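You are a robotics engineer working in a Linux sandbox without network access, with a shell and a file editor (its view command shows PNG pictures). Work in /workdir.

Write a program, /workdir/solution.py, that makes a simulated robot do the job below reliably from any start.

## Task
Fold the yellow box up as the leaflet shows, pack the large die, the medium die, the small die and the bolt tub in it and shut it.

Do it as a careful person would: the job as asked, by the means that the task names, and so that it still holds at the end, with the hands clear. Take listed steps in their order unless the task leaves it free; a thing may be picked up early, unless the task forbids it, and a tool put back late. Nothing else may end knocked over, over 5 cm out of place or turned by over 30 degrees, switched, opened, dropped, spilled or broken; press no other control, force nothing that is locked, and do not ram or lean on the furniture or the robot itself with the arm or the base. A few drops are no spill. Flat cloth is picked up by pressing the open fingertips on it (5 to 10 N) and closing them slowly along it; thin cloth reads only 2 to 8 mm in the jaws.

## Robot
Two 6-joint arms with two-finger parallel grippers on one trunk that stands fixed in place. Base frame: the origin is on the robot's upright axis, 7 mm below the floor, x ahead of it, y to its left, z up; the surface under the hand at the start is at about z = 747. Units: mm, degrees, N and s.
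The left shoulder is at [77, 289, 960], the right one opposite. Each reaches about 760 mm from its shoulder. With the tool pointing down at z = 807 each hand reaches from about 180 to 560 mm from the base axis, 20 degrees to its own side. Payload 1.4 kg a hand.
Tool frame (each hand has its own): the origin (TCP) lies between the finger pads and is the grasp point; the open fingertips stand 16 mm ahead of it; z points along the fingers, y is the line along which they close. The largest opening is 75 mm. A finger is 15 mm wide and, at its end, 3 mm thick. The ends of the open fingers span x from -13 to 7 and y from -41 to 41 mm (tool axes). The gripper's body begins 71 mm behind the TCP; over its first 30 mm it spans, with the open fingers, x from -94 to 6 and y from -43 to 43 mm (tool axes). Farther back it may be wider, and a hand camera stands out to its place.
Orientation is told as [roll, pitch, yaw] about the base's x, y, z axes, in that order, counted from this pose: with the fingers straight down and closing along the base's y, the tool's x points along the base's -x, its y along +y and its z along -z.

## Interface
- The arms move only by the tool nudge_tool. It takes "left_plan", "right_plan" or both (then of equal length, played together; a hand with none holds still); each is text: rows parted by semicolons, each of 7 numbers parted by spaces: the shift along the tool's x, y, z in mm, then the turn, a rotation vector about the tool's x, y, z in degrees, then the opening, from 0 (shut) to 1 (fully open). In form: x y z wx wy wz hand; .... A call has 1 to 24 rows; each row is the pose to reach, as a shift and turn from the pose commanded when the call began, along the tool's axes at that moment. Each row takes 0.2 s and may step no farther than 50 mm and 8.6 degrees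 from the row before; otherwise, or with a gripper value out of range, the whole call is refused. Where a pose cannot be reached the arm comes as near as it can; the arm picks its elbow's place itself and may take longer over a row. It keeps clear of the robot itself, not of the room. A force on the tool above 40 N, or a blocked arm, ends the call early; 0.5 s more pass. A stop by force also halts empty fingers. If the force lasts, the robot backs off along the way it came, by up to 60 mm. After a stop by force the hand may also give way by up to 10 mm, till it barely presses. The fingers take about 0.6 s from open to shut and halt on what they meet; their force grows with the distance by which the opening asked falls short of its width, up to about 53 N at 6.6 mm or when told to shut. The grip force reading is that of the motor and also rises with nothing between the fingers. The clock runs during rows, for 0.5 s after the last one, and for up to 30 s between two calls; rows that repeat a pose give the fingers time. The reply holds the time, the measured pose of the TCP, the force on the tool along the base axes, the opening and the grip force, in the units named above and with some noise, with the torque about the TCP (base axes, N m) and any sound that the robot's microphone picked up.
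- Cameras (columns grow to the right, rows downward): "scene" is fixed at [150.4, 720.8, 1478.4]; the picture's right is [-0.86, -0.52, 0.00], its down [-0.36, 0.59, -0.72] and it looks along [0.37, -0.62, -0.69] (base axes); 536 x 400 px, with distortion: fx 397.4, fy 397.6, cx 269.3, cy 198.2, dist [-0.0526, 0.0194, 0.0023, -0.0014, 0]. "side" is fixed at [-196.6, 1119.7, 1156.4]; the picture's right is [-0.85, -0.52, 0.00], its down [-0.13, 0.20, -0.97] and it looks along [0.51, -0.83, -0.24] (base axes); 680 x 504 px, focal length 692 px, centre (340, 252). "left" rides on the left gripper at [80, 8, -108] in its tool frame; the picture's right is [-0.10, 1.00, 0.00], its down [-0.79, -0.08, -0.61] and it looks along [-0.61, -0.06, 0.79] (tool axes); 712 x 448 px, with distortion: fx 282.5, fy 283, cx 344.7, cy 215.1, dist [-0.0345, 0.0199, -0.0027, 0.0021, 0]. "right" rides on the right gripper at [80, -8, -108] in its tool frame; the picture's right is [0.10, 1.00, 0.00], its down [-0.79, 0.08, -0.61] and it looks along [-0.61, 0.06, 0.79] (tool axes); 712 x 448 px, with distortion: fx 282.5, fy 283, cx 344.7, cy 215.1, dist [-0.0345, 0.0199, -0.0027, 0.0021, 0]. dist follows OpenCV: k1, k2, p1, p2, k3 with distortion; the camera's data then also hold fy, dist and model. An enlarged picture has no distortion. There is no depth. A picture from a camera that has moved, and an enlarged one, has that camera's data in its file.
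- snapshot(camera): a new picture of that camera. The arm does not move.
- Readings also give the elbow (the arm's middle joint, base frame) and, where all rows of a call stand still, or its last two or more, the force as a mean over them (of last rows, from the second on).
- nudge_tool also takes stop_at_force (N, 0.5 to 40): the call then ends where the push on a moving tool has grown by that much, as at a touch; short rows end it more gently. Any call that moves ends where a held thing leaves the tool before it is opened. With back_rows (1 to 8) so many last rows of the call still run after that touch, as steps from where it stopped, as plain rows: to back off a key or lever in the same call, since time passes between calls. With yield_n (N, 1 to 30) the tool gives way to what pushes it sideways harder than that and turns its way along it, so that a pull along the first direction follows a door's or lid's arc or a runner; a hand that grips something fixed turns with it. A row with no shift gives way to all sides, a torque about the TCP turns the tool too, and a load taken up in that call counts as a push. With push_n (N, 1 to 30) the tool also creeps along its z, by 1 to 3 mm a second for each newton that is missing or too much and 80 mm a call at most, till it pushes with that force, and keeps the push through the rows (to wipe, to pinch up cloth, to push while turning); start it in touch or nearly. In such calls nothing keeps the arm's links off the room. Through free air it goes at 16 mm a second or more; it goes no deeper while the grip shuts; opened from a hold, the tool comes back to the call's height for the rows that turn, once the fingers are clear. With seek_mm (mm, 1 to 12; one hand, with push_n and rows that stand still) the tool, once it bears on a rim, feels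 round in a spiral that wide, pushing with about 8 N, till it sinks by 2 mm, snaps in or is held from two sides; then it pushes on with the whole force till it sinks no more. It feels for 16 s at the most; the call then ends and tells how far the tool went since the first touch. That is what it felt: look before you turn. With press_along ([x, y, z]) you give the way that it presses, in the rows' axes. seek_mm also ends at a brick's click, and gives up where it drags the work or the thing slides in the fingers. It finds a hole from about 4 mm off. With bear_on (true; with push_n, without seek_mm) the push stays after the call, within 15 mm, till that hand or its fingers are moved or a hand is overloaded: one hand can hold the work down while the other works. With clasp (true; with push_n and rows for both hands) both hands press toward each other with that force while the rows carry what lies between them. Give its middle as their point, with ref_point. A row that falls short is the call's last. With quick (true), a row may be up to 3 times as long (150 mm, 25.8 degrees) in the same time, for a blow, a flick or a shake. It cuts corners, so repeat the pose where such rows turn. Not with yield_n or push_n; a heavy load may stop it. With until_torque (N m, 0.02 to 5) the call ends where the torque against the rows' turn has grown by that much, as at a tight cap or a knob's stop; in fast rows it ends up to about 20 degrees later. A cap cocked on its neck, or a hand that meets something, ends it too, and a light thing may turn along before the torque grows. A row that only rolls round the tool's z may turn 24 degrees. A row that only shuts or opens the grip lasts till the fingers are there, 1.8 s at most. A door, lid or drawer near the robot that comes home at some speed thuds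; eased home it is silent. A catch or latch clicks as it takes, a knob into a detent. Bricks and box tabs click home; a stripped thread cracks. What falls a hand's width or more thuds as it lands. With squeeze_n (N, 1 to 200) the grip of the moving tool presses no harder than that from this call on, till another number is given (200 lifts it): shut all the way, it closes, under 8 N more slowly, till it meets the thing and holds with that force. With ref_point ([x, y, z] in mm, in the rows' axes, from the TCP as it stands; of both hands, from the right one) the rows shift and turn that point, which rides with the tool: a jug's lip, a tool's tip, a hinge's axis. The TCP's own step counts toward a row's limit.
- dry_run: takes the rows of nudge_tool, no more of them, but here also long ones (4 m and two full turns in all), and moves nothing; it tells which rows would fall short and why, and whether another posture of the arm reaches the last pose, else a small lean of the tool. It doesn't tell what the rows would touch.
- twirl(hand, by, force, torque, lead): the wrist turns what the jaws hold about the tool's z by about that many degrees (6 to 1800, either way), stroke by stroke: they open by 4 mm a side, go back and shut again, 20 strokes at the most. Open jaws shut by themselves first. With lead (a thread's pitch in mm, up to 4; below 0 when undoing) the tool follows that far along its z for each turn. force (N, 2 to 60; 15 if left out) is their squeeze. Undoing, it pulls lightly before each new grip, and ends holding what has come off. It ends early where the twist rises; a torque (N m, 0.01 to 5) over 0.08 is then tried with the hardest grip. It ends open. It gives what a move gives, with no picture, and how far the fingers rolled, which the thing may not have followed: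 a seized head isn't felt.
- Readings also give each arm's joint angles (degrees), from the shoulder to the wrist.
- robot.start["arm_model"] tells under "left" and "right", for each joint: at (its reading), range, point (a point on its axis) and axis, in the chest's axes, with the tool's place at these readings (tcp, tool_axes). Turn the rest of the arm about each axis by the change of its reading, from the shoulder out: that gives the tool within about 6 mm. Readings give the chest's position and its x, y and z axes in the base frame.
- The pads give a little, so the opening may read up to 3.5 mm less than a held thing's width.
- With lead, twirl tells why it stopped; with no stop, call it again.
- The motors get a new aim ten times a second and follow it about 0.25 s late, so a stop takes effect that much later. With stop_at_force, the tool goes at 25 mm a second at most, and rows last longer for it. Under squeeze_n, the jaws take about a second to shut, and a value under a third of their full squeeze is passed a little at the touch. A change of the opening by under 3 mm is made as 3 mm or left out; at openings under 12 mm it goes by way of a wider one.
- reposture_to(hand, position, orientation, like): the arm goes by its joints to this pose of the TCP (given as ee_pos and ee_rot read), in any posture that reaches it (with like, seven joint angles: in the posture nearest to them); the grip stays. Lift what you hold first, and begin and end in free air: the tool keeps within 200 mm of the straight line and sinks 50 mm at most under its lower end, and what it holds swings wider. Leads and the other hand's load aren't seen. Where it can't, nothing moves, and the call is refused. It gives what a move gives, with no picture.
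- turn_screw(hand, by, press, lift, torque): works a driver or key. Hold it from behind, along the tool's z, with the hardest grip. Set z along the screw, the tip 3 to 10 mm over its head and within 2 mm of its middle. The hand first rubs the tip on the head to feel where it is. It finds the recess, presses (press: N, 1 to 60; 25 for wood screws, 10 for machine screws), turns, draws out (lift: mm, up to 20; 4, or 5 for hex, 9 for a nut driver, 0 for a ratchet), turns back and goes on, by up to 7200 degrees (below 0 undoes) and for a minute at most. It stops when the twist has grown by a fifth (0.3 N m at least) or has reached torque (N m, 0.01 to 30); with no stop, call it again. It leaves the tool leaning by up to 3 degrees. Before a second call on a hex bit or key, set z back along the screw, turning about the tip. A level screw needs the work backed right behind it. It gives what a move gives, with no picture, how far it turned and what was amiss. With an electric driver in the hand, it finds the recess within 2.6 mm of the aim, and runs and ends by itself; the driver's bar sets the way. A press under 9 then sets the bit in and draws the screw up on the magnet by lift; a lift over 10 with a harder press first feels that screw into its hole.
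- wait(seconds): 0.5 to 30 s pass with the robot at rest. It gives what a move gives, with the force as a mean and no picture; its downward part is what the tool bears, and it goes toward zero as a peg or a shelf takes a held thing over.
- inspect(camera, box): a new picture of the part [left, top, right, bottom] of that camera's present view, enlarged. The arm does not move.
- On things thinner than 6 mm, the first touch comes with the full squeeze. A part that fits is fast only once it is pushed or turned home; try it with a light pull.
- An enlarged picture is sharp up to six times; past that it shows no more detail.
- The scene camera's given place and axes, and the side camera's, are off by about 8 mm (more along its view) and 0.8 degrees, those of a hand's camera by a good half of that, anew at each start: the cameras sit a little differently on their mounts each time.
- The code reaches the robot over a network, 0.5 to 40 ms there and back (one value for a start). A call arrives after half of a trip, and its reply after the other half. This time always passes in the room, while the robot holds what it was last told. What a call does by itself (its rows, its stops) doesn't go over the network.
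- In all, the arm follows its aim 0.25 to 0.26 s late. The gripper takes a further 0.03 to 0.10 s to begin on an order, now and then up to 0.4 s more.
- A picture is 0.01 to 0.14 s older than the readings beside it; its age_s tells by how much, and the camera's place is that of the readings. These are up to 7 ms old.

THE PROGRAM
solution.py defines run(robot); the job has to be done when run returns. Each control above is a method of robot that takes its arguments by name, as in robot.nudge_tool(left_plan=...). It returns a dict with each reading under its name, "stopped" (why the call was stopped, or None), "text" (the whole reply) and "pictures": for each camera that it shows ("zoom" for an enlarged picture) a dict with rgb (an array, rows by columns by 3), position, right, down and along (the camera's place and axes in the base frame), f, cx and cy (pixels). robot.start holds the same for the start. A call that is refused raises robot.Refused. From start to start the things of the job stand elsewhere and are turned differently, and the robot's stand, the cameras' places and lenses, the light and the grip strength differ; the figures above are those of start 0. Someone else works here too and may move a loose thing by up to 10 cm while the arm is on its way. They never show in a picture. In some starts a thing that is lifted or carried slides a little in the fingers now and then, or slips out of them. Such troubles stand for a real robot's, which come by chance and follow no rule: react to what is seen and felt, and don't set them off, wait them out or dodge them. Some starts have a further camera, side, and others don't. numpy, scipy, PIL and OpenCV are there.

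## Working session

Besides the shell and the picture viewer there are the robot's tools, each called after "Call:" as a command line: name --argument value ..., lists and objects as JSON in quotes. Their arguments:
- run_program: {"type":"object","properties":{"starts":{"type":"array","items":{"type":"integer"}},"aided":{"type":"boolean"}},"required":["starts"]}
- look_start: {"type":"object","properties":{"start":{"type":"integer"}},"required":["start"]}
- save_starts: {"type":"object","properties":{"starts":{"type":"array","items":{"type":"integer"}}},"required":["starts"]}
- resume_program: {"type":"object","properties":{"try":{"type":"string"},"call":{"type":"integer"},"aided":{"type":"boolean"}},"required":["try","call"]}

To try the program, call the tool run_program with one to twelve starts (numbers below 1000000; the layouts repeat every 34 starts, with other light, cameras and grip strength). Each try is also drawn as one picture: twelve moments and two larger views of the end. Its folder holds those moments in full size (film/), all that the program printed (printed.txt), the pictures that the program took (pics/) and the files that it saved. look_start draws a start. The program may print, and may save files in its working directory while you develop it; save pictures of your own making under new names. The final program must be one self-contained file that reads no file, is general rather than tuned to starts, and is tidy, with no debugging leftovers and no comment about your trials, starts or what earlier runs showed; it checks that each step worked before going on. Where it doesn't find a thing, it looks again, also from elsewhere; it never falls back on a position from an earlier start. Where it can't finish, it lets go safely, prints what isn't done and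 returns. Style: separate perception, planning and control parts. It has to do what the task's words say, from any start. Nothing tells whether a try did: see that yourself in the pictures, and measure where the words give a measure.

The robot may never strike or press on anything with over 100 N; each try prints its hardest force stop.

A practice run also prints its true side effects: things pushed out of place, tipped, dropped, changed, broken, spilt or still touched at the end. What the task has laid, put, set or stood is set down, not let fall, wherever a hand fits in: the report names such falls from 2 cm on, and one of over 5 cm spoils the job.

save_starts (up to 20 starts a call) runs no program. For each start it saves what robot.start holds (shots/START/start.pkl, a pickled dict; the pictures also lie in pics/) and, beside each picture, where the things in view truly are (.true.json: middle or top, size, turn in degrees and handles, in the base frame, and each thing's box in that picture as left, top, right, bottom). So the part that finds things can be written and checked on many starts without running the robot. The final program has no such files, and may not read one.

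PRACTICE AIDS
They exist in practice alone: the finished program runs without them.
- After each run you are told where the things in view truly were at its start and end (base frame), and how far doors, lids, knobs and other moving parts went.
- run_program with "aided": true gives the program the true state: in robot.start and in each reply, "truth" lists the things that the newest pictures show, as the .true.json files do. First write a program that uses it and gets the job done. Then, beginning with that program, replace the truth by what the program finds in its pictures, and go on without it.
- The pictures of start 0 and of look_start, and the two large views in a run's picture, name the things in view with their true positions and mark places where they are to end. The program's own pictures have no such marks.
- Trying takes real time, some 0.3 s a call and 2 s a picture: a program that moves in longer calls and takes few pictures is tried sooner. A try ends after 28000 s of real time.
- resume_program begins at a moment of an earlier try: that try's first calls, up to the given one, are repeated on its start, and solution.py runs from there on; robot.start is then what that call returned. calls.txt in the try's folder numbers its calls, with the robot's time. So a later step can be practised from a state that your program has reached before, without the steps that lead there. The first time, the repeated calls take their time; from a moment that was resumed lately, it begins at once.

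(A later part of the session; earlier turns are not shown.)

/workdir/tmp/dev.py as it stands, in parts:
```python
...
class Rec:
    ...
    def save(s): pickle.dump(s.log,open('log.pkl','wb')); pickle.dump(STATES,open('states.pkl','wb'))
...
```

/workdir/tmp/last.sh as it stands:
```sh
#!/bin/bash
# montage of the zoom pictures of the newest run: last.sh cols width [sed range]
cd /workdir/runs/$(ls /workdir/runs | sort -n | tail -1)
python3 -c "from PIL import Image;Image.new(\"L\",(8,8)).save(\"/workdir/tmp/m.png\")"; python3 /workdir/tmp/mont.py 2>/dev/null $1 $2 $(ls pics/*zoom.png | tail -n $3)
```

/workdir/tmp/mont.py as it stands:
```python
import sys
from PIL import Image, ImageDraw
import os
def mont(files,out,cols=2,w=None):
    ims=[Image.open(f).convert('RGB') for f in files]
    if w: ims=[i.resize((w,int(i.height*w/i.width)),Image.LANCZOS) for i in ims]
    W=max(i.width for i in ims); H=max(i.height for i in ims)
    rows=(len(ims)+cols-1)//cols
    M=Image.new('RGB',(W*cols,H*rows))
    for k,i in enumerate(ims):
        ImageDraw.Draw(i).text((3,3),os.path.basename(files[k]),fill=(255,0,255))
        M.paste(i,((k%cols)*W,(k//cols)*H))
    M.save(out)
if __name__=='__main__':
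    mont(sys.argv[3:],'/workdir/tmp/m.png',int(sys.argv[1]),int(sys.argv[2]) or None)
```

Call:
resume_program --try "067_start10" --call 227 --aided true

```text
start 10: the program ran to its end; ended at 360 s after 12 calls; force stops 0; side effects: die box is still touched; die box inner is still touched; picture: runs/072_start10/film.png
truly, at the start (base frame, mm): yellow box middle [433.0, 79.0, 733.0], turned 8.0 degrees; large die middle [606.0, -165.0, 748.0], turned -45.0 degrees; yellow box inside top [433.0, 81.0, 734.0], turned 8.0 degrees; medium die middle [403.0, -212.0, 746.0], turned 47.0 degrees; small die middle [490.0, -215.0, 745.0], turned 85.0 degrees; bolt tub middle [366.0, -135.0, 747.0], turned 47.0 degrees; yellow box left side middle [324.0, 64.0, 733.0], turned to 0.0 degrees (shut 90.0, open 0.0); yellow box left front ear middle [337.0, -32.0, 733.0], turned to -0.0 degrees (shut 90.0, open 0.0); yellow box left back ear middle [311.0, 159.0, 733.0], turned to 0.0 degrees (shut 90.0, open 0.0); yellow box front wall middle [446.0, -15.0, 733.0], turned to -0.0 degrees (shut 90.0, open 0.0); yellow box wall top middle [450.0, -43.0, 733.0], turned to -0.0 degrees (shut 90.0, open 0.0); yellow box back wall middle [420.0, 174.0, 733.0], turned to -0.0 degrees (shut 90.0, open 0.0); yellow box inner wall middle [454.0, -69.0, 733.0], turned to 0.0 degrees (shut 90.0, open 0.0); yellow box left lid wing middle [309.0, 253.0, 733.0], turned to 0.0 degrees (shut 90.0, open 0.0); yellow box lid middle [408.0, 264.0, 733.0], turned to -0.0 degrees (shut 90.0, open 0.0); yellow box right side middle [543.0, 94.0, 733.0], turned to 0.0 degrees (shut 90.0, open 0.0)
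truly, at the end (base frame, mm): yellow box middle [397.0, 106.0, 733.0], turned 13.0 degrees; large die middle [606.0, -165.0, 748.0], turned -45.0 degrees; yellow box inside top [396.0, 108.0, 734.0], turned 13.0 degrees; medium die middle [403.0, -212.0, 746.0], turned 47.0 degrees; small die middle [490.0, -215.0, 745.0], turned 85.0 degrees; bolt tub middle [366.0, -136.0, 747.0], turned 45.0 degrees; yellow box front wall middle [412.0, 36.0, 757.0], turned to 89.1 degrees (shut 90.0, open 0.0); yellow box inner wall middle [410.0, 46.0, 760.0], turned to 101.5 degrees (shut 90.0, open 0.0); yellow box wall top middle [412.0, 39.0, 782.0], turned to 68.8 degrees (shut 90.0, open 0.0); yellow box back wall middle [376.0, 200.0, 733.0], turned to 0.0 degrees (shut 90.0, open 0.0); yellow box left front ear middle [356.0, 27.0, 757.0], turned to 89.6 degrees (shut 90.0, open 0.0); yellow box right back ear middle [439.0, 192.0, 757.0], turned to 76.5 degrees (shut 90.0, open 0.0); yellow box left back ear middle [294.0, 181.0, 757.0], turned to 4.2 degrees (shut 90.0, open 0.0); yellow box left side middle [312.0, 87.0, 757.0], turned to 90.2 degrees (shut 90.0, open 0.0); yellow box right side middle [481.0, 125.0, 757.0], turned to 89.9 degrees (shut 90.0, open 0.0); yellow box lid middle [356.0, 288.0, 733.0], turned to -0.0 degrees (shut 90.0, open 0.0)
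truly, parts that move: yellow box left side turns from 90 (shut) to 0 (open) degrees: 0 at the start, 0 to 90.2 on the way, 90.2 at the end; yellow box left front ear turns from 90 (shut) to 0 (open) degrees: -0 at the start, -0 to 89.6 on the way, 89.6 at the end; yellow box left back ear turns from 90 (shut) to 0 (open) degrees: 0 at the start, 0 to 4.2 on the way, 4.2 at the end; yellow box front wall turns from 90 (shut) to 0 (open) degrees: -0 at the start, -0 to 90 on the way, 89.1 at the end; yellow box wall top turns from 90 (shut) to 0 (open) degrees: -0 at the start, -0 to 69.8 on the way, 68.8 at the end; yellow box back wall turns from 90 (shut) to 0 (open) degrees: -0 at the start, -0 to -0 on the way, 0 at the end; yellow box inner wall turns from 90 (shut) to 0 (open) degrees: 0 at the start, 0 to 110.4 on the way, 101.5 at the end; yellow box left lid wing turns from 90 (shut) to 0 (open) degrees: 0 at the start, 0 to 0 on the way, 0 at the end
start #228 box 388 101 yaw 12.0 tilt 0 inner=110 top=70 front=90 nfe=90 nbe=4 ns=90 fs=90 fbe=76 ffe=90
8.5 56.4 [90.0, 69.8, 110.4]
8.9 14.4 [90.0, 69.8, 110.2]
10.4 2.9 [89.8, 69.6, 108.6]
13.3 0.0 [89.8, 69.6, 108.6]
16.6 0.0 [89.8, 69.6, 108.5]
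21.8 1.4 [89.1, 68.7, 101.6]
{'name': 'yellow box inner wall', 'centre': [410.0, 46.0, 760.0], 'handles': [[409.0, 49.0, 745.0]], 'moves': 'turns', 'axis': [-0.98, -0.22, 0.0], 'pivot': [411.0, 42.0, 783.0], 'now': 101.6, 'shut_open': [90.0, 0.0]}
```

```bash
cd /workdir && tmp/last.sh 3 450 6
```

```text
(no output)
```

View /workdir/tmp/m.png

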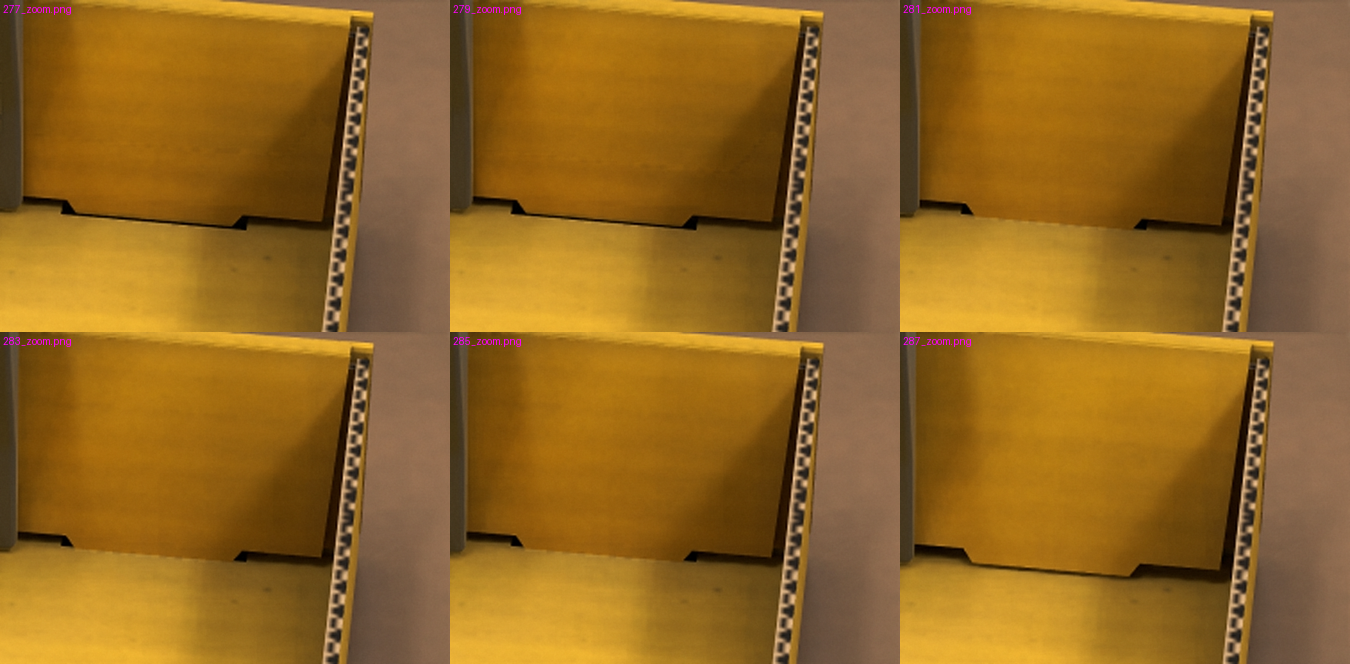

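```bash
cd /workdir/tmp; python3 - <<'EOF'
import pickle,glob,collections
c=collections.Counter()
for f in sorted(glob.glob('/workdir/runs/0[4-7]*/log.pkl')):
    for l in pickle.load(open(f,'rb')):
        if l[2]: c.update(l[2].keys())
print(c)
EOF
ls /workdir/runs/072*/ ; python3 -c "
from PIL import Image
import glob
f=sorted(glob.glob('/workdir/runs/061*/pics/*zoom.png'))[-1]; im=Image.open(f); print(im.size); w,h=im.size; im.crop((int(w*.35),int(h*.55),int(w*.8),int(h*.8))).resize((900,375),Image.LANCZOS).save('m.png')"
```

```text
Counter({'stopped': 676, 'truth': 676, 'pictures': 676, 't': 479, 'left_ee_pos': 479, 'left_ee_rot': 479, 'left_wrist_force': 479, 'left_torque': 479, 'left_opening': 479, 'left_finger_force': 479, 'left_joint angles': 479, 'left_elbow': 479, 'right_ee_pos': 479, 'right_ee_rot': 479, 'right_wrist_force': 479, 'right_torque': 479, 'right_opening': 479, 'right_finger_force': 479, 'right_joint angles': 479, 'right_elbow': 479, 'chest position': 479, 'chest axes': 479, "right joints allow a turn about the tool's z of": 290, "left joints allow a turn about the tool's z of": 151, 'taken': 112, 'left_mean force': 57, 'right_mean force': 57, '3.60 times; it has an f, cx and cy of its own': 34, 'arm_model': 31, '3.68 times; it has an f, cx and cy of its own': 14, '15.35 times; it has an f, cx and cy of its own': 12, '3.63 times; it has an f, cx and cy of its own': 9, '2.77 times; it has an f, cx and cy of its own': 9, '2.72 times; it has an f, cx and cy of its own': 8, '2.32 times; it has an f, cx and cy of its own': 6, '3.25 times; it has an f, cx and cy of its own': 3, '3.04 times; it has an f, cx and cy of its own': 2, '3.15 times; it has an f, cx and cy of its own': 2, '3.13 times; it has an f, cx and cy of its own': 2, 'right hand out of reach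, approached as far as the arm can': 1, '2.34 times; it has an f, cx and cy of its own': 1, '2.36 times; it has an f, cx and cy of its own': 1, '3.65 times; it has an f, cx and cy of its own': 1, 'left hand out of reach, approached as far as the arm can': 1})
calls.txt
film
film.png
log.pkl
pics
printed.txt
solution.py
states.pkl
(680, 504)
```

View /workdir/tmp/m.png

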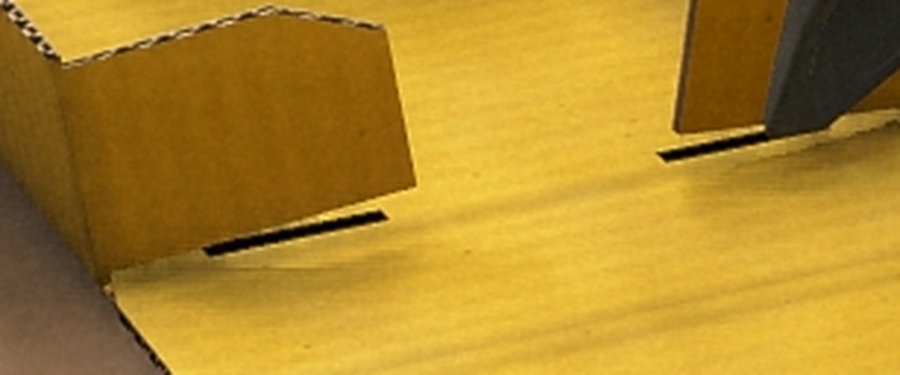

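```bash
cd /workdir && ls && ls tmp src runs | head -150
```

```text
pics
runs
shots
solution.py
src
start0
tmp
runs:
003_start0
004_start0
005_start0
006_start10
007_start10
008_start10
009_start10
010_start10
011_start10
012_start10
013_start10
014_start10
015_start10
016_start10
017_start10
018_start10
019_start10
020_start10
021_start10
022_start10
023_start10
024_start10
025_start10
026_start10
027_start10
028_start10
029_start10
030_start10
031_start10
032_start10
033_start10
034_start10
035_start10
036_start10
037_start10
038_start10
039_start10
040_start10
041_start10
042_start10
043_start10
044_start10
045_start10
046_start10
047_start10
048_start10
049_start10
050_start10
051_start10
052_start10
053_start10
054_start10
055_start10
056_start10
057_start10
058_start10
059_start10
060_start10
061_start10
062_start10
063_start10
064_start10
065_start10
066_start10
067_start10
068_start10
069_start10
070_start10
071_start10
072_start10

src:
ORDER
blank.py
calib.py
cam.py
ctl.py
kin.py
percept.py
shape.py

tmp:
a1.py
a10.py
a11.py
a12.py
a13.py
a2.py
a3.py
a4.py
a5.py
a6.py
a7.py
a8.py
a9.py
all.png
b1.py
b2.py
b3.py
b4.py
b5.py
ba.pkl
build.py
dev.py
e1.py
e10.py
e11.py
e12.py
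e13.py
e14.py
e15.py
e16.py
e2.py
e3.py
e4.py
e5.py
e6.py
e7.py
e8.py
e9.py
f1.py
g0.png
g1.png
g10.png
g2.png
g3.png
g4.png
g5.png
g6.png
g7.png
g8.png
g9.png
last.sh
leaf.png
left.png
lib.py
logh.py
logv.py
m.png
m0.png
mont.py
right.png
scene.png
side.png
state.py
truth.py
```

```bash
cd /workdir && wc -l src/*.py tmp/f1.py && cat src/kin.py src/cam.py src/blank.py
```

```text
   66 src/blank.py
   44 src/calib.py
   53 src/cam.py
  196 src/ctl.py
  131 src/kin.py
  111 src/percept.py
   92 src/shape.py
  238 tmp/f1.py
  931 total
import numpy as np
from scipy.spatial.transform import Rotation

TOOL_DOWN = np.diag([-1.0, 1.0, -1.0])
JOINTS = [0, 1, 3, 4, 5, 6]


def rot(axis, degrees):
    """Rotation matrix about an axis ('x', 'y', 'z' or a vector)."""
    a = np.eye(3)["xyz".index(axis)] if isinstance(axis, str) else np.asarray(axis, float) / np.linalg.norm(axis)
    k = np.array([[0, -a[2], a[1]], [a[2], 0, -a[0]], [-a[1], a[0], 0]])
    t = np.radians(degrees)
    return np.eye(3) + np.sin(t) * k + (1 - np.cos(t)) * k @ k


def rotvec(R):
    return Rotation.from_matrix(R).as_rotvec()


def from_rotvec(v):
    return Rotation.from_rotvec(v).as_matrix()


def pose(R=np.eye(3), p=(0, 0, 0)):
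    T = np.eye(4)
    T[:3, :3], T[:3, 3] = R, p
    return T


def inv(T):
    return pose(T[:3, :3].T, -T[:3, :3].T @ T[:3, 3])


def apply(T, points):
    return np.asarray(points, float) @ T[:3, :3].T + T[:3, 3]


def blend(A, B, s):
    R = A[:3, :3] @ from_rotvec(s * rotvec(A[:3, :3].T @ B[:3, :3]))
    return pose(R, (1 - s) * A[:3, 3] + s * B[:3, 3])


def gap(A, B):
    """Distance (mm) and angle (degrees) between two poses."""
    return np.linalg.norm(A[:3, 3] - B[:3, 3]), np.degrees(np.linalg.norm(rotvec(A[:3, :3].T @ B[:3, :3])))


def read_pose(reply, hand):
    R = Rotation.from_euler("xyz", reply[hand + "_ee_rot"], degrees=True).as_matrix() @ TOOL_DOWN
    return pose(R, reply[hand + "_ee_pos"])


def sind(degrees):
    return np.sin(np.radians(degrees))


def cosd(degrees):
    return np.cos(np.radians(degrees))


def angle_about(axis, a, b):
    """The turn (degrees) about an axis that takes direction a to b."""
    return np.degrees(np.arctan2(np.cross(a, b) @ axis, (a * b).sum(-1) - (a @ axis) * (b @ axis)))


def turned(R, v):
    return (R @ np.asarray(v)[..., None])[..., 0]


class Chain:
    """Kinematics of one arm in the base frame; angles in degrees. Takes single poses or stacks of them."""

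    def __init__(self, start, hand):
        m = start["arm_model"][hand]
        chest = pose(np.array(start["chest axes"], float).T, start["chest position"])
        self.home = np.array(m["at"], float)[JOINTS]
        self.low, self.high = np.array(m["range"], float)[JOINTS].T
        self.points = apply(chest, np.array(m["point"])[JOINTS])
        axes = np.array(m["axis"], float)[JOINTS] @ chest[:3, :3].T
        self.axes = axes / np.linalg.norm(axes, axis=1)[:, None]
        self.tool = chest @ pose(Rotation.from_matrix(np.array(m["tool_axes"]).T).as_matrix(), m["tcp"])
        self.cross = np.array([[[0, -a[2], a[1]], [a[2], 0, -a[0]], [-a[1], a[0], 0]] for a in self.axes])
        self.cross2 = self.cross @ self.cross
        self.wrist = self.points[5] + self.axes[5] * ((self.points[4] - self.points[5]) @ self.axes[5])

    def turn(self, joint, degrees):
        t = np.radians(degrees)[..., None, None]
        return np.eye(3) + np.sin(t) * self.cross[joint] + (1 - np.cos(t)) * self.cross2[joint]

    def frames(self, q):
        """What carries each link from its place at the start to its place at q."""
        R = self.turn(slice(None), np.asarray(q) - self.home)
        steps = np.tile(np.eye(4), R.shape[:-2] + (1, 1))
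        steps[..., :3, :3] = R
        steps[..., :3, 3] = self.points - turned(R, self.points)
        steps = np.moveaxis(steps, -3, 0)
        for i in range(1, 6):
            steps[i] = steps[i - 1] @ steps[i]
        return steps

    def fk(self, q):
        return self.frames(q)[-1] @ self.tool

    def fk_jacobian(self, q):
        """Tool pose, and its change (mm, radians) per radian of each joint."""
        F = self.frames(q)
        T = F[-1] @ self.tool
        w = turned(F[:, :3, :3], self.axes)
        p = turned(F[:, :3, :3], self.points) + F[:, :3, 3]
        return T, np.vstack([np.cross(w, T[:3, 3] - p).T, w.T])

    def ik(self, T):
        """Joint angles for a tool pose, in closed form; they lie outside their ranges where it is out of reach."""
        a, p = self.axes, self.points
        G = T @ inv(self.tool)
        wrist = turned(G[..., :3, :3], self.wrist) + G[..., :3, 3] - p[0]
        swing = angle_about(a[0], self.wrist - p[0], wrist)
        back = self.turn(0, -swing)
        R, wrist = back @ G[..., :3, :3], turned(back, wrist) + p[0]
        along, rest = turned(R, a[5]), angle_about(a[4], a[1], a[5])
        swivel = np.sign(rest) * np.degrees(np.arccos(np.clip(along @ a[1], -1, 1))) - rest
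        pitch = angle_about(a[1], turned(self.turn(4, swivel), a[5]), along)
        roll = angle_about(a[5], a[4], turned(self.turn(4, -swivel) @ self.turn(1, -pitch) @ R, a[4]))
        plane = a[0] + 1j * np.cross(a[1], a[0])
        upper, fore = (p[2] - p[1]) @ plane, (p[3] - p[2]) @ plane
        span = (wrist - p[1]) @ plane - (self.wrist - p[3]) @ plane * np.exp(1j * np.radians(pitch))
        bend = np.arccos(np.clip((abs(span) ** 2 - abs(upper) ** 2 - abs(fore) ** 2) / (2 * abs(upper * fore)), -1, 1))
        elbow = np.sign(np.angle(fore / upper)) * bend - np.angle(fore / upper)
        shoulder, elbow = np.degrees([np.angle(span / (upper + fore * np.exp(1j * elbow))), elbow])
        q = self.home + np.stack([swing, shoulder, elbow, pitch - shoulder - elbow, swivel, roll], -1)
        return (q + 180) % 360 - 180
import cv2


class View:
    """One picture with its lens and the camera's pose (x right, y down, z along)."""

    def __init__(self, picture):
        self.rgb = np.ascontiguousarray(picture["rgb"])
        self.height, self.width = self.rgb.shape[:2]
        self.f = np.array([picture["f"], picture.get("fy", picture["f"])], float)
        self.centre = np.array([picture["cx"], picture["cy"]], float) - 0.5
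        self.dist = np.array(picture.get("dist", np.zeros(5)), float)
        axes = np.array([picture["right"], picture["down"], picture["along"]], float).T
        self.pose = pose(Rotation.from_matrix(axes).as_matrix(), picture["position"])

    def distort(self, xy):
        k1, k2, p1, p2, k3 = self.dist
        x, y = xy[..., 0], xy[..., 1]
        r2 = np.minimum(x * x + y * y, 4.0)
        k = 1 + r2 * (k1 + r2 * (k2 + r2 * k3))
        return np.stack([x * k + 2 * p1 * x * y + p2 * (r2 + 2 * x * x),
                         y * k + p1 * (r2 + 2 * y * y) + 2 * p2 * x * y], -1)

    def project(self, points, at=None):
        """Pixels of base-frame points; far outside the picture for those behind the camera."""
        p = apply(inv(self.pose if at is None else at), points)
        z = p[..., 2:]
        return np.where(z > 5, self.distort(p[..., :2] / np.maximum(z, 5)) * self.f + self.centre, -1e4)

    def rays(self, pixels):
        seen = (np.asarray(pixels, float) - self.centre) / self.f
        xy = seen.copy()
        for _ in range(12):
            xy += seen - self.distort(xy)
        d = np.concatenate([xy, np.ones_like(xy[..., :1])], -1) @ self.pose[:3, :3].T
        return d / np.linalg.norm(d, axis=-1, keepdims=True)

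    def on_level(self, pixels, z):
        d = self.rays(pixels)
        return self.pose[:3, 3] + d * ((z - self.pose[2, 3]) / np.minimum(d[..., 2:], -1e-3))

    def inside(self, pixels, margin=0):
        return ((pixels >= margin) & (pixels <= np.array([self.width, self.height]) - 1 - margin)).all(-1)


def sample(image, pixels):
    """Bilinear values of an image at an array of pixels."""
    p = np.asarray(pixels, np.float32).reshape(-1, 2)
    pad = -len(p) % 1000
    p = np.concatenate([p, np.zeros((pad, 2), np.float32)]).reshape(-1, 1000, 2)
    out = cv2.remap(image, p, None, cv2.INTER_LINEAR, borderMode=cv2.BORDER_REPLICATE)
    out = out.reshape((-1,) + image.shape[2:])
    return out[:len(out) - pad].reshape(np.shape(pixels)[:-1] + image.shape[2:])
CARD = 3.0


def mirrored(half):
    return half + [(-x, y) for x, y in reversed(half)]


def blank_panels():
    """name -> (parent, point on the crease, axis that folds it up, outline), all in the flat blank."""
    panels = {
        "floor": (None, (0, 0), (1, 0), mirrored([(86.5, -71.5), (86.5, 71.5)])),
        "front": ("floor", (0, -71.5), (-1, 0), mirrored([(88, -119.6), (88, -71.5)])),
        "top": ("front", (0, -119.6), (-1, 0), mirrored([(84, -126.4), (84, -119.6)])),
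        "inner": ("top", (0, -126.4), (-1, 0), mirrored([(29.5, -172.7), (32, -175.6), (62.5, -175.6), (65, -172.7),
                                                          (81.1, -172.7), (84, -126.4)])),
        "back": ("floor", (0, 71.5), (1, 0), mirrored([(86.5, 71.5), (86.5, 119.6)])),
        "lid": ("back", (0, 119.6), (1, 0), mirrored([(82.8, 119.6), (82.8, 252.7)])),
        "flap": ("lid", (0, 252.7), (1, 0), mirrored([(77.7, 252.7), (65.6, 292.7)])),
    }
    one_side = {
        "side": ("floor", (86.5, 0), (0, -1), [(86.5, -68.1), (134.7, -68.1), (134.7, 68.1), (86.5, 68.1)]),
        "front_ear": ("side", (0, -68.1), (-1, 0), [(89.5, -128.3), (122.8, -128.3), (132.8, -108.2), (132.8, -68.1),
                                                    (89.5, -68.1)]),
        "back_ear": ("side", (0, 68.1), (1, 0), [(89.5, 68.1), (132.8, 68.1), (132.8, 103.9), (122.7, 123.9),
                                                 (89.5, 123.9)]),
        "wing": ("lid", (82, 0), (0, -1), [(82, 125.5), (90.1, 127.7), (99.2, 133.8), (110.2, 147.3), (122.1, 169.7),
                                           (122.1, 230.8), (82, 246.4)]),
    }
    for label, s in (("near_", -1), ("far_", 1)):
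        for name, (parent, (x, y), (ax, ay), outline) in one_side.items():
            panels[label + name] = (label + parent if parent == "side" else parent, (s * x, y), (ax, s * ay),
                                    [(s * a, b) for a, b in outline][::s])
    return panels


PANELS = blank_panels()
SLOTS = [[(a, -67.3), (a, -62.8), (b, -62.8), (b, -67.3)] for a, b in ((29, 66), (-66, -29))]


def panel_poses(folds):
    """For each panel, what carries its points from the flat blank to where they are at these fold angles."""
    poses = {}
    for name, (parent, point, axis, _) in PANELS.items():
        R, p = rot([*axis, 0], folds.get(name, 0.0)), np.array([*point, CARD / 2])
        poses[name] = (poses[parent] if parent else np.eye(4)) @ pose(R, p - R @ p)
    return poses


def cut_edges(step=3.0):
    """Points along the cut edges of the flat blank: their panel, place and outward normal."""
    outlines = {name: np.array(panel[3], np.float32) for name, panel in PANELS.items()}
    names, points, normals = [], [], []
    for name, outline in list(outlines.items()) + [("floor", np.array(s, np.float32)) for s in SLOTS]:
        for a, b in zip(outline, np.roll(outline, -1, 0)):
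            length = np.linalg.norm(b - a)
            d = (b - a) / length
            n = np.array([d[1], -d[0]])
            for t in np.arange(2, length - 1.9, step) if length > 7 else []:
                p = a + d * t
                beyond = tuple(float(v) for v in p + 0.7 * n)
                if all(cv2.pointPolygonTest(o, beyond, False) < 0 for o in outlines.values()):
                    names.append(name), points.append([*p, CARD]), normals.append([*n, 0])
    return np.array(names), np.array(points), np.array(normals)


EDGE_PANEL, EDGE_POINT, EDGE_NORMAL = cut_edges()
```

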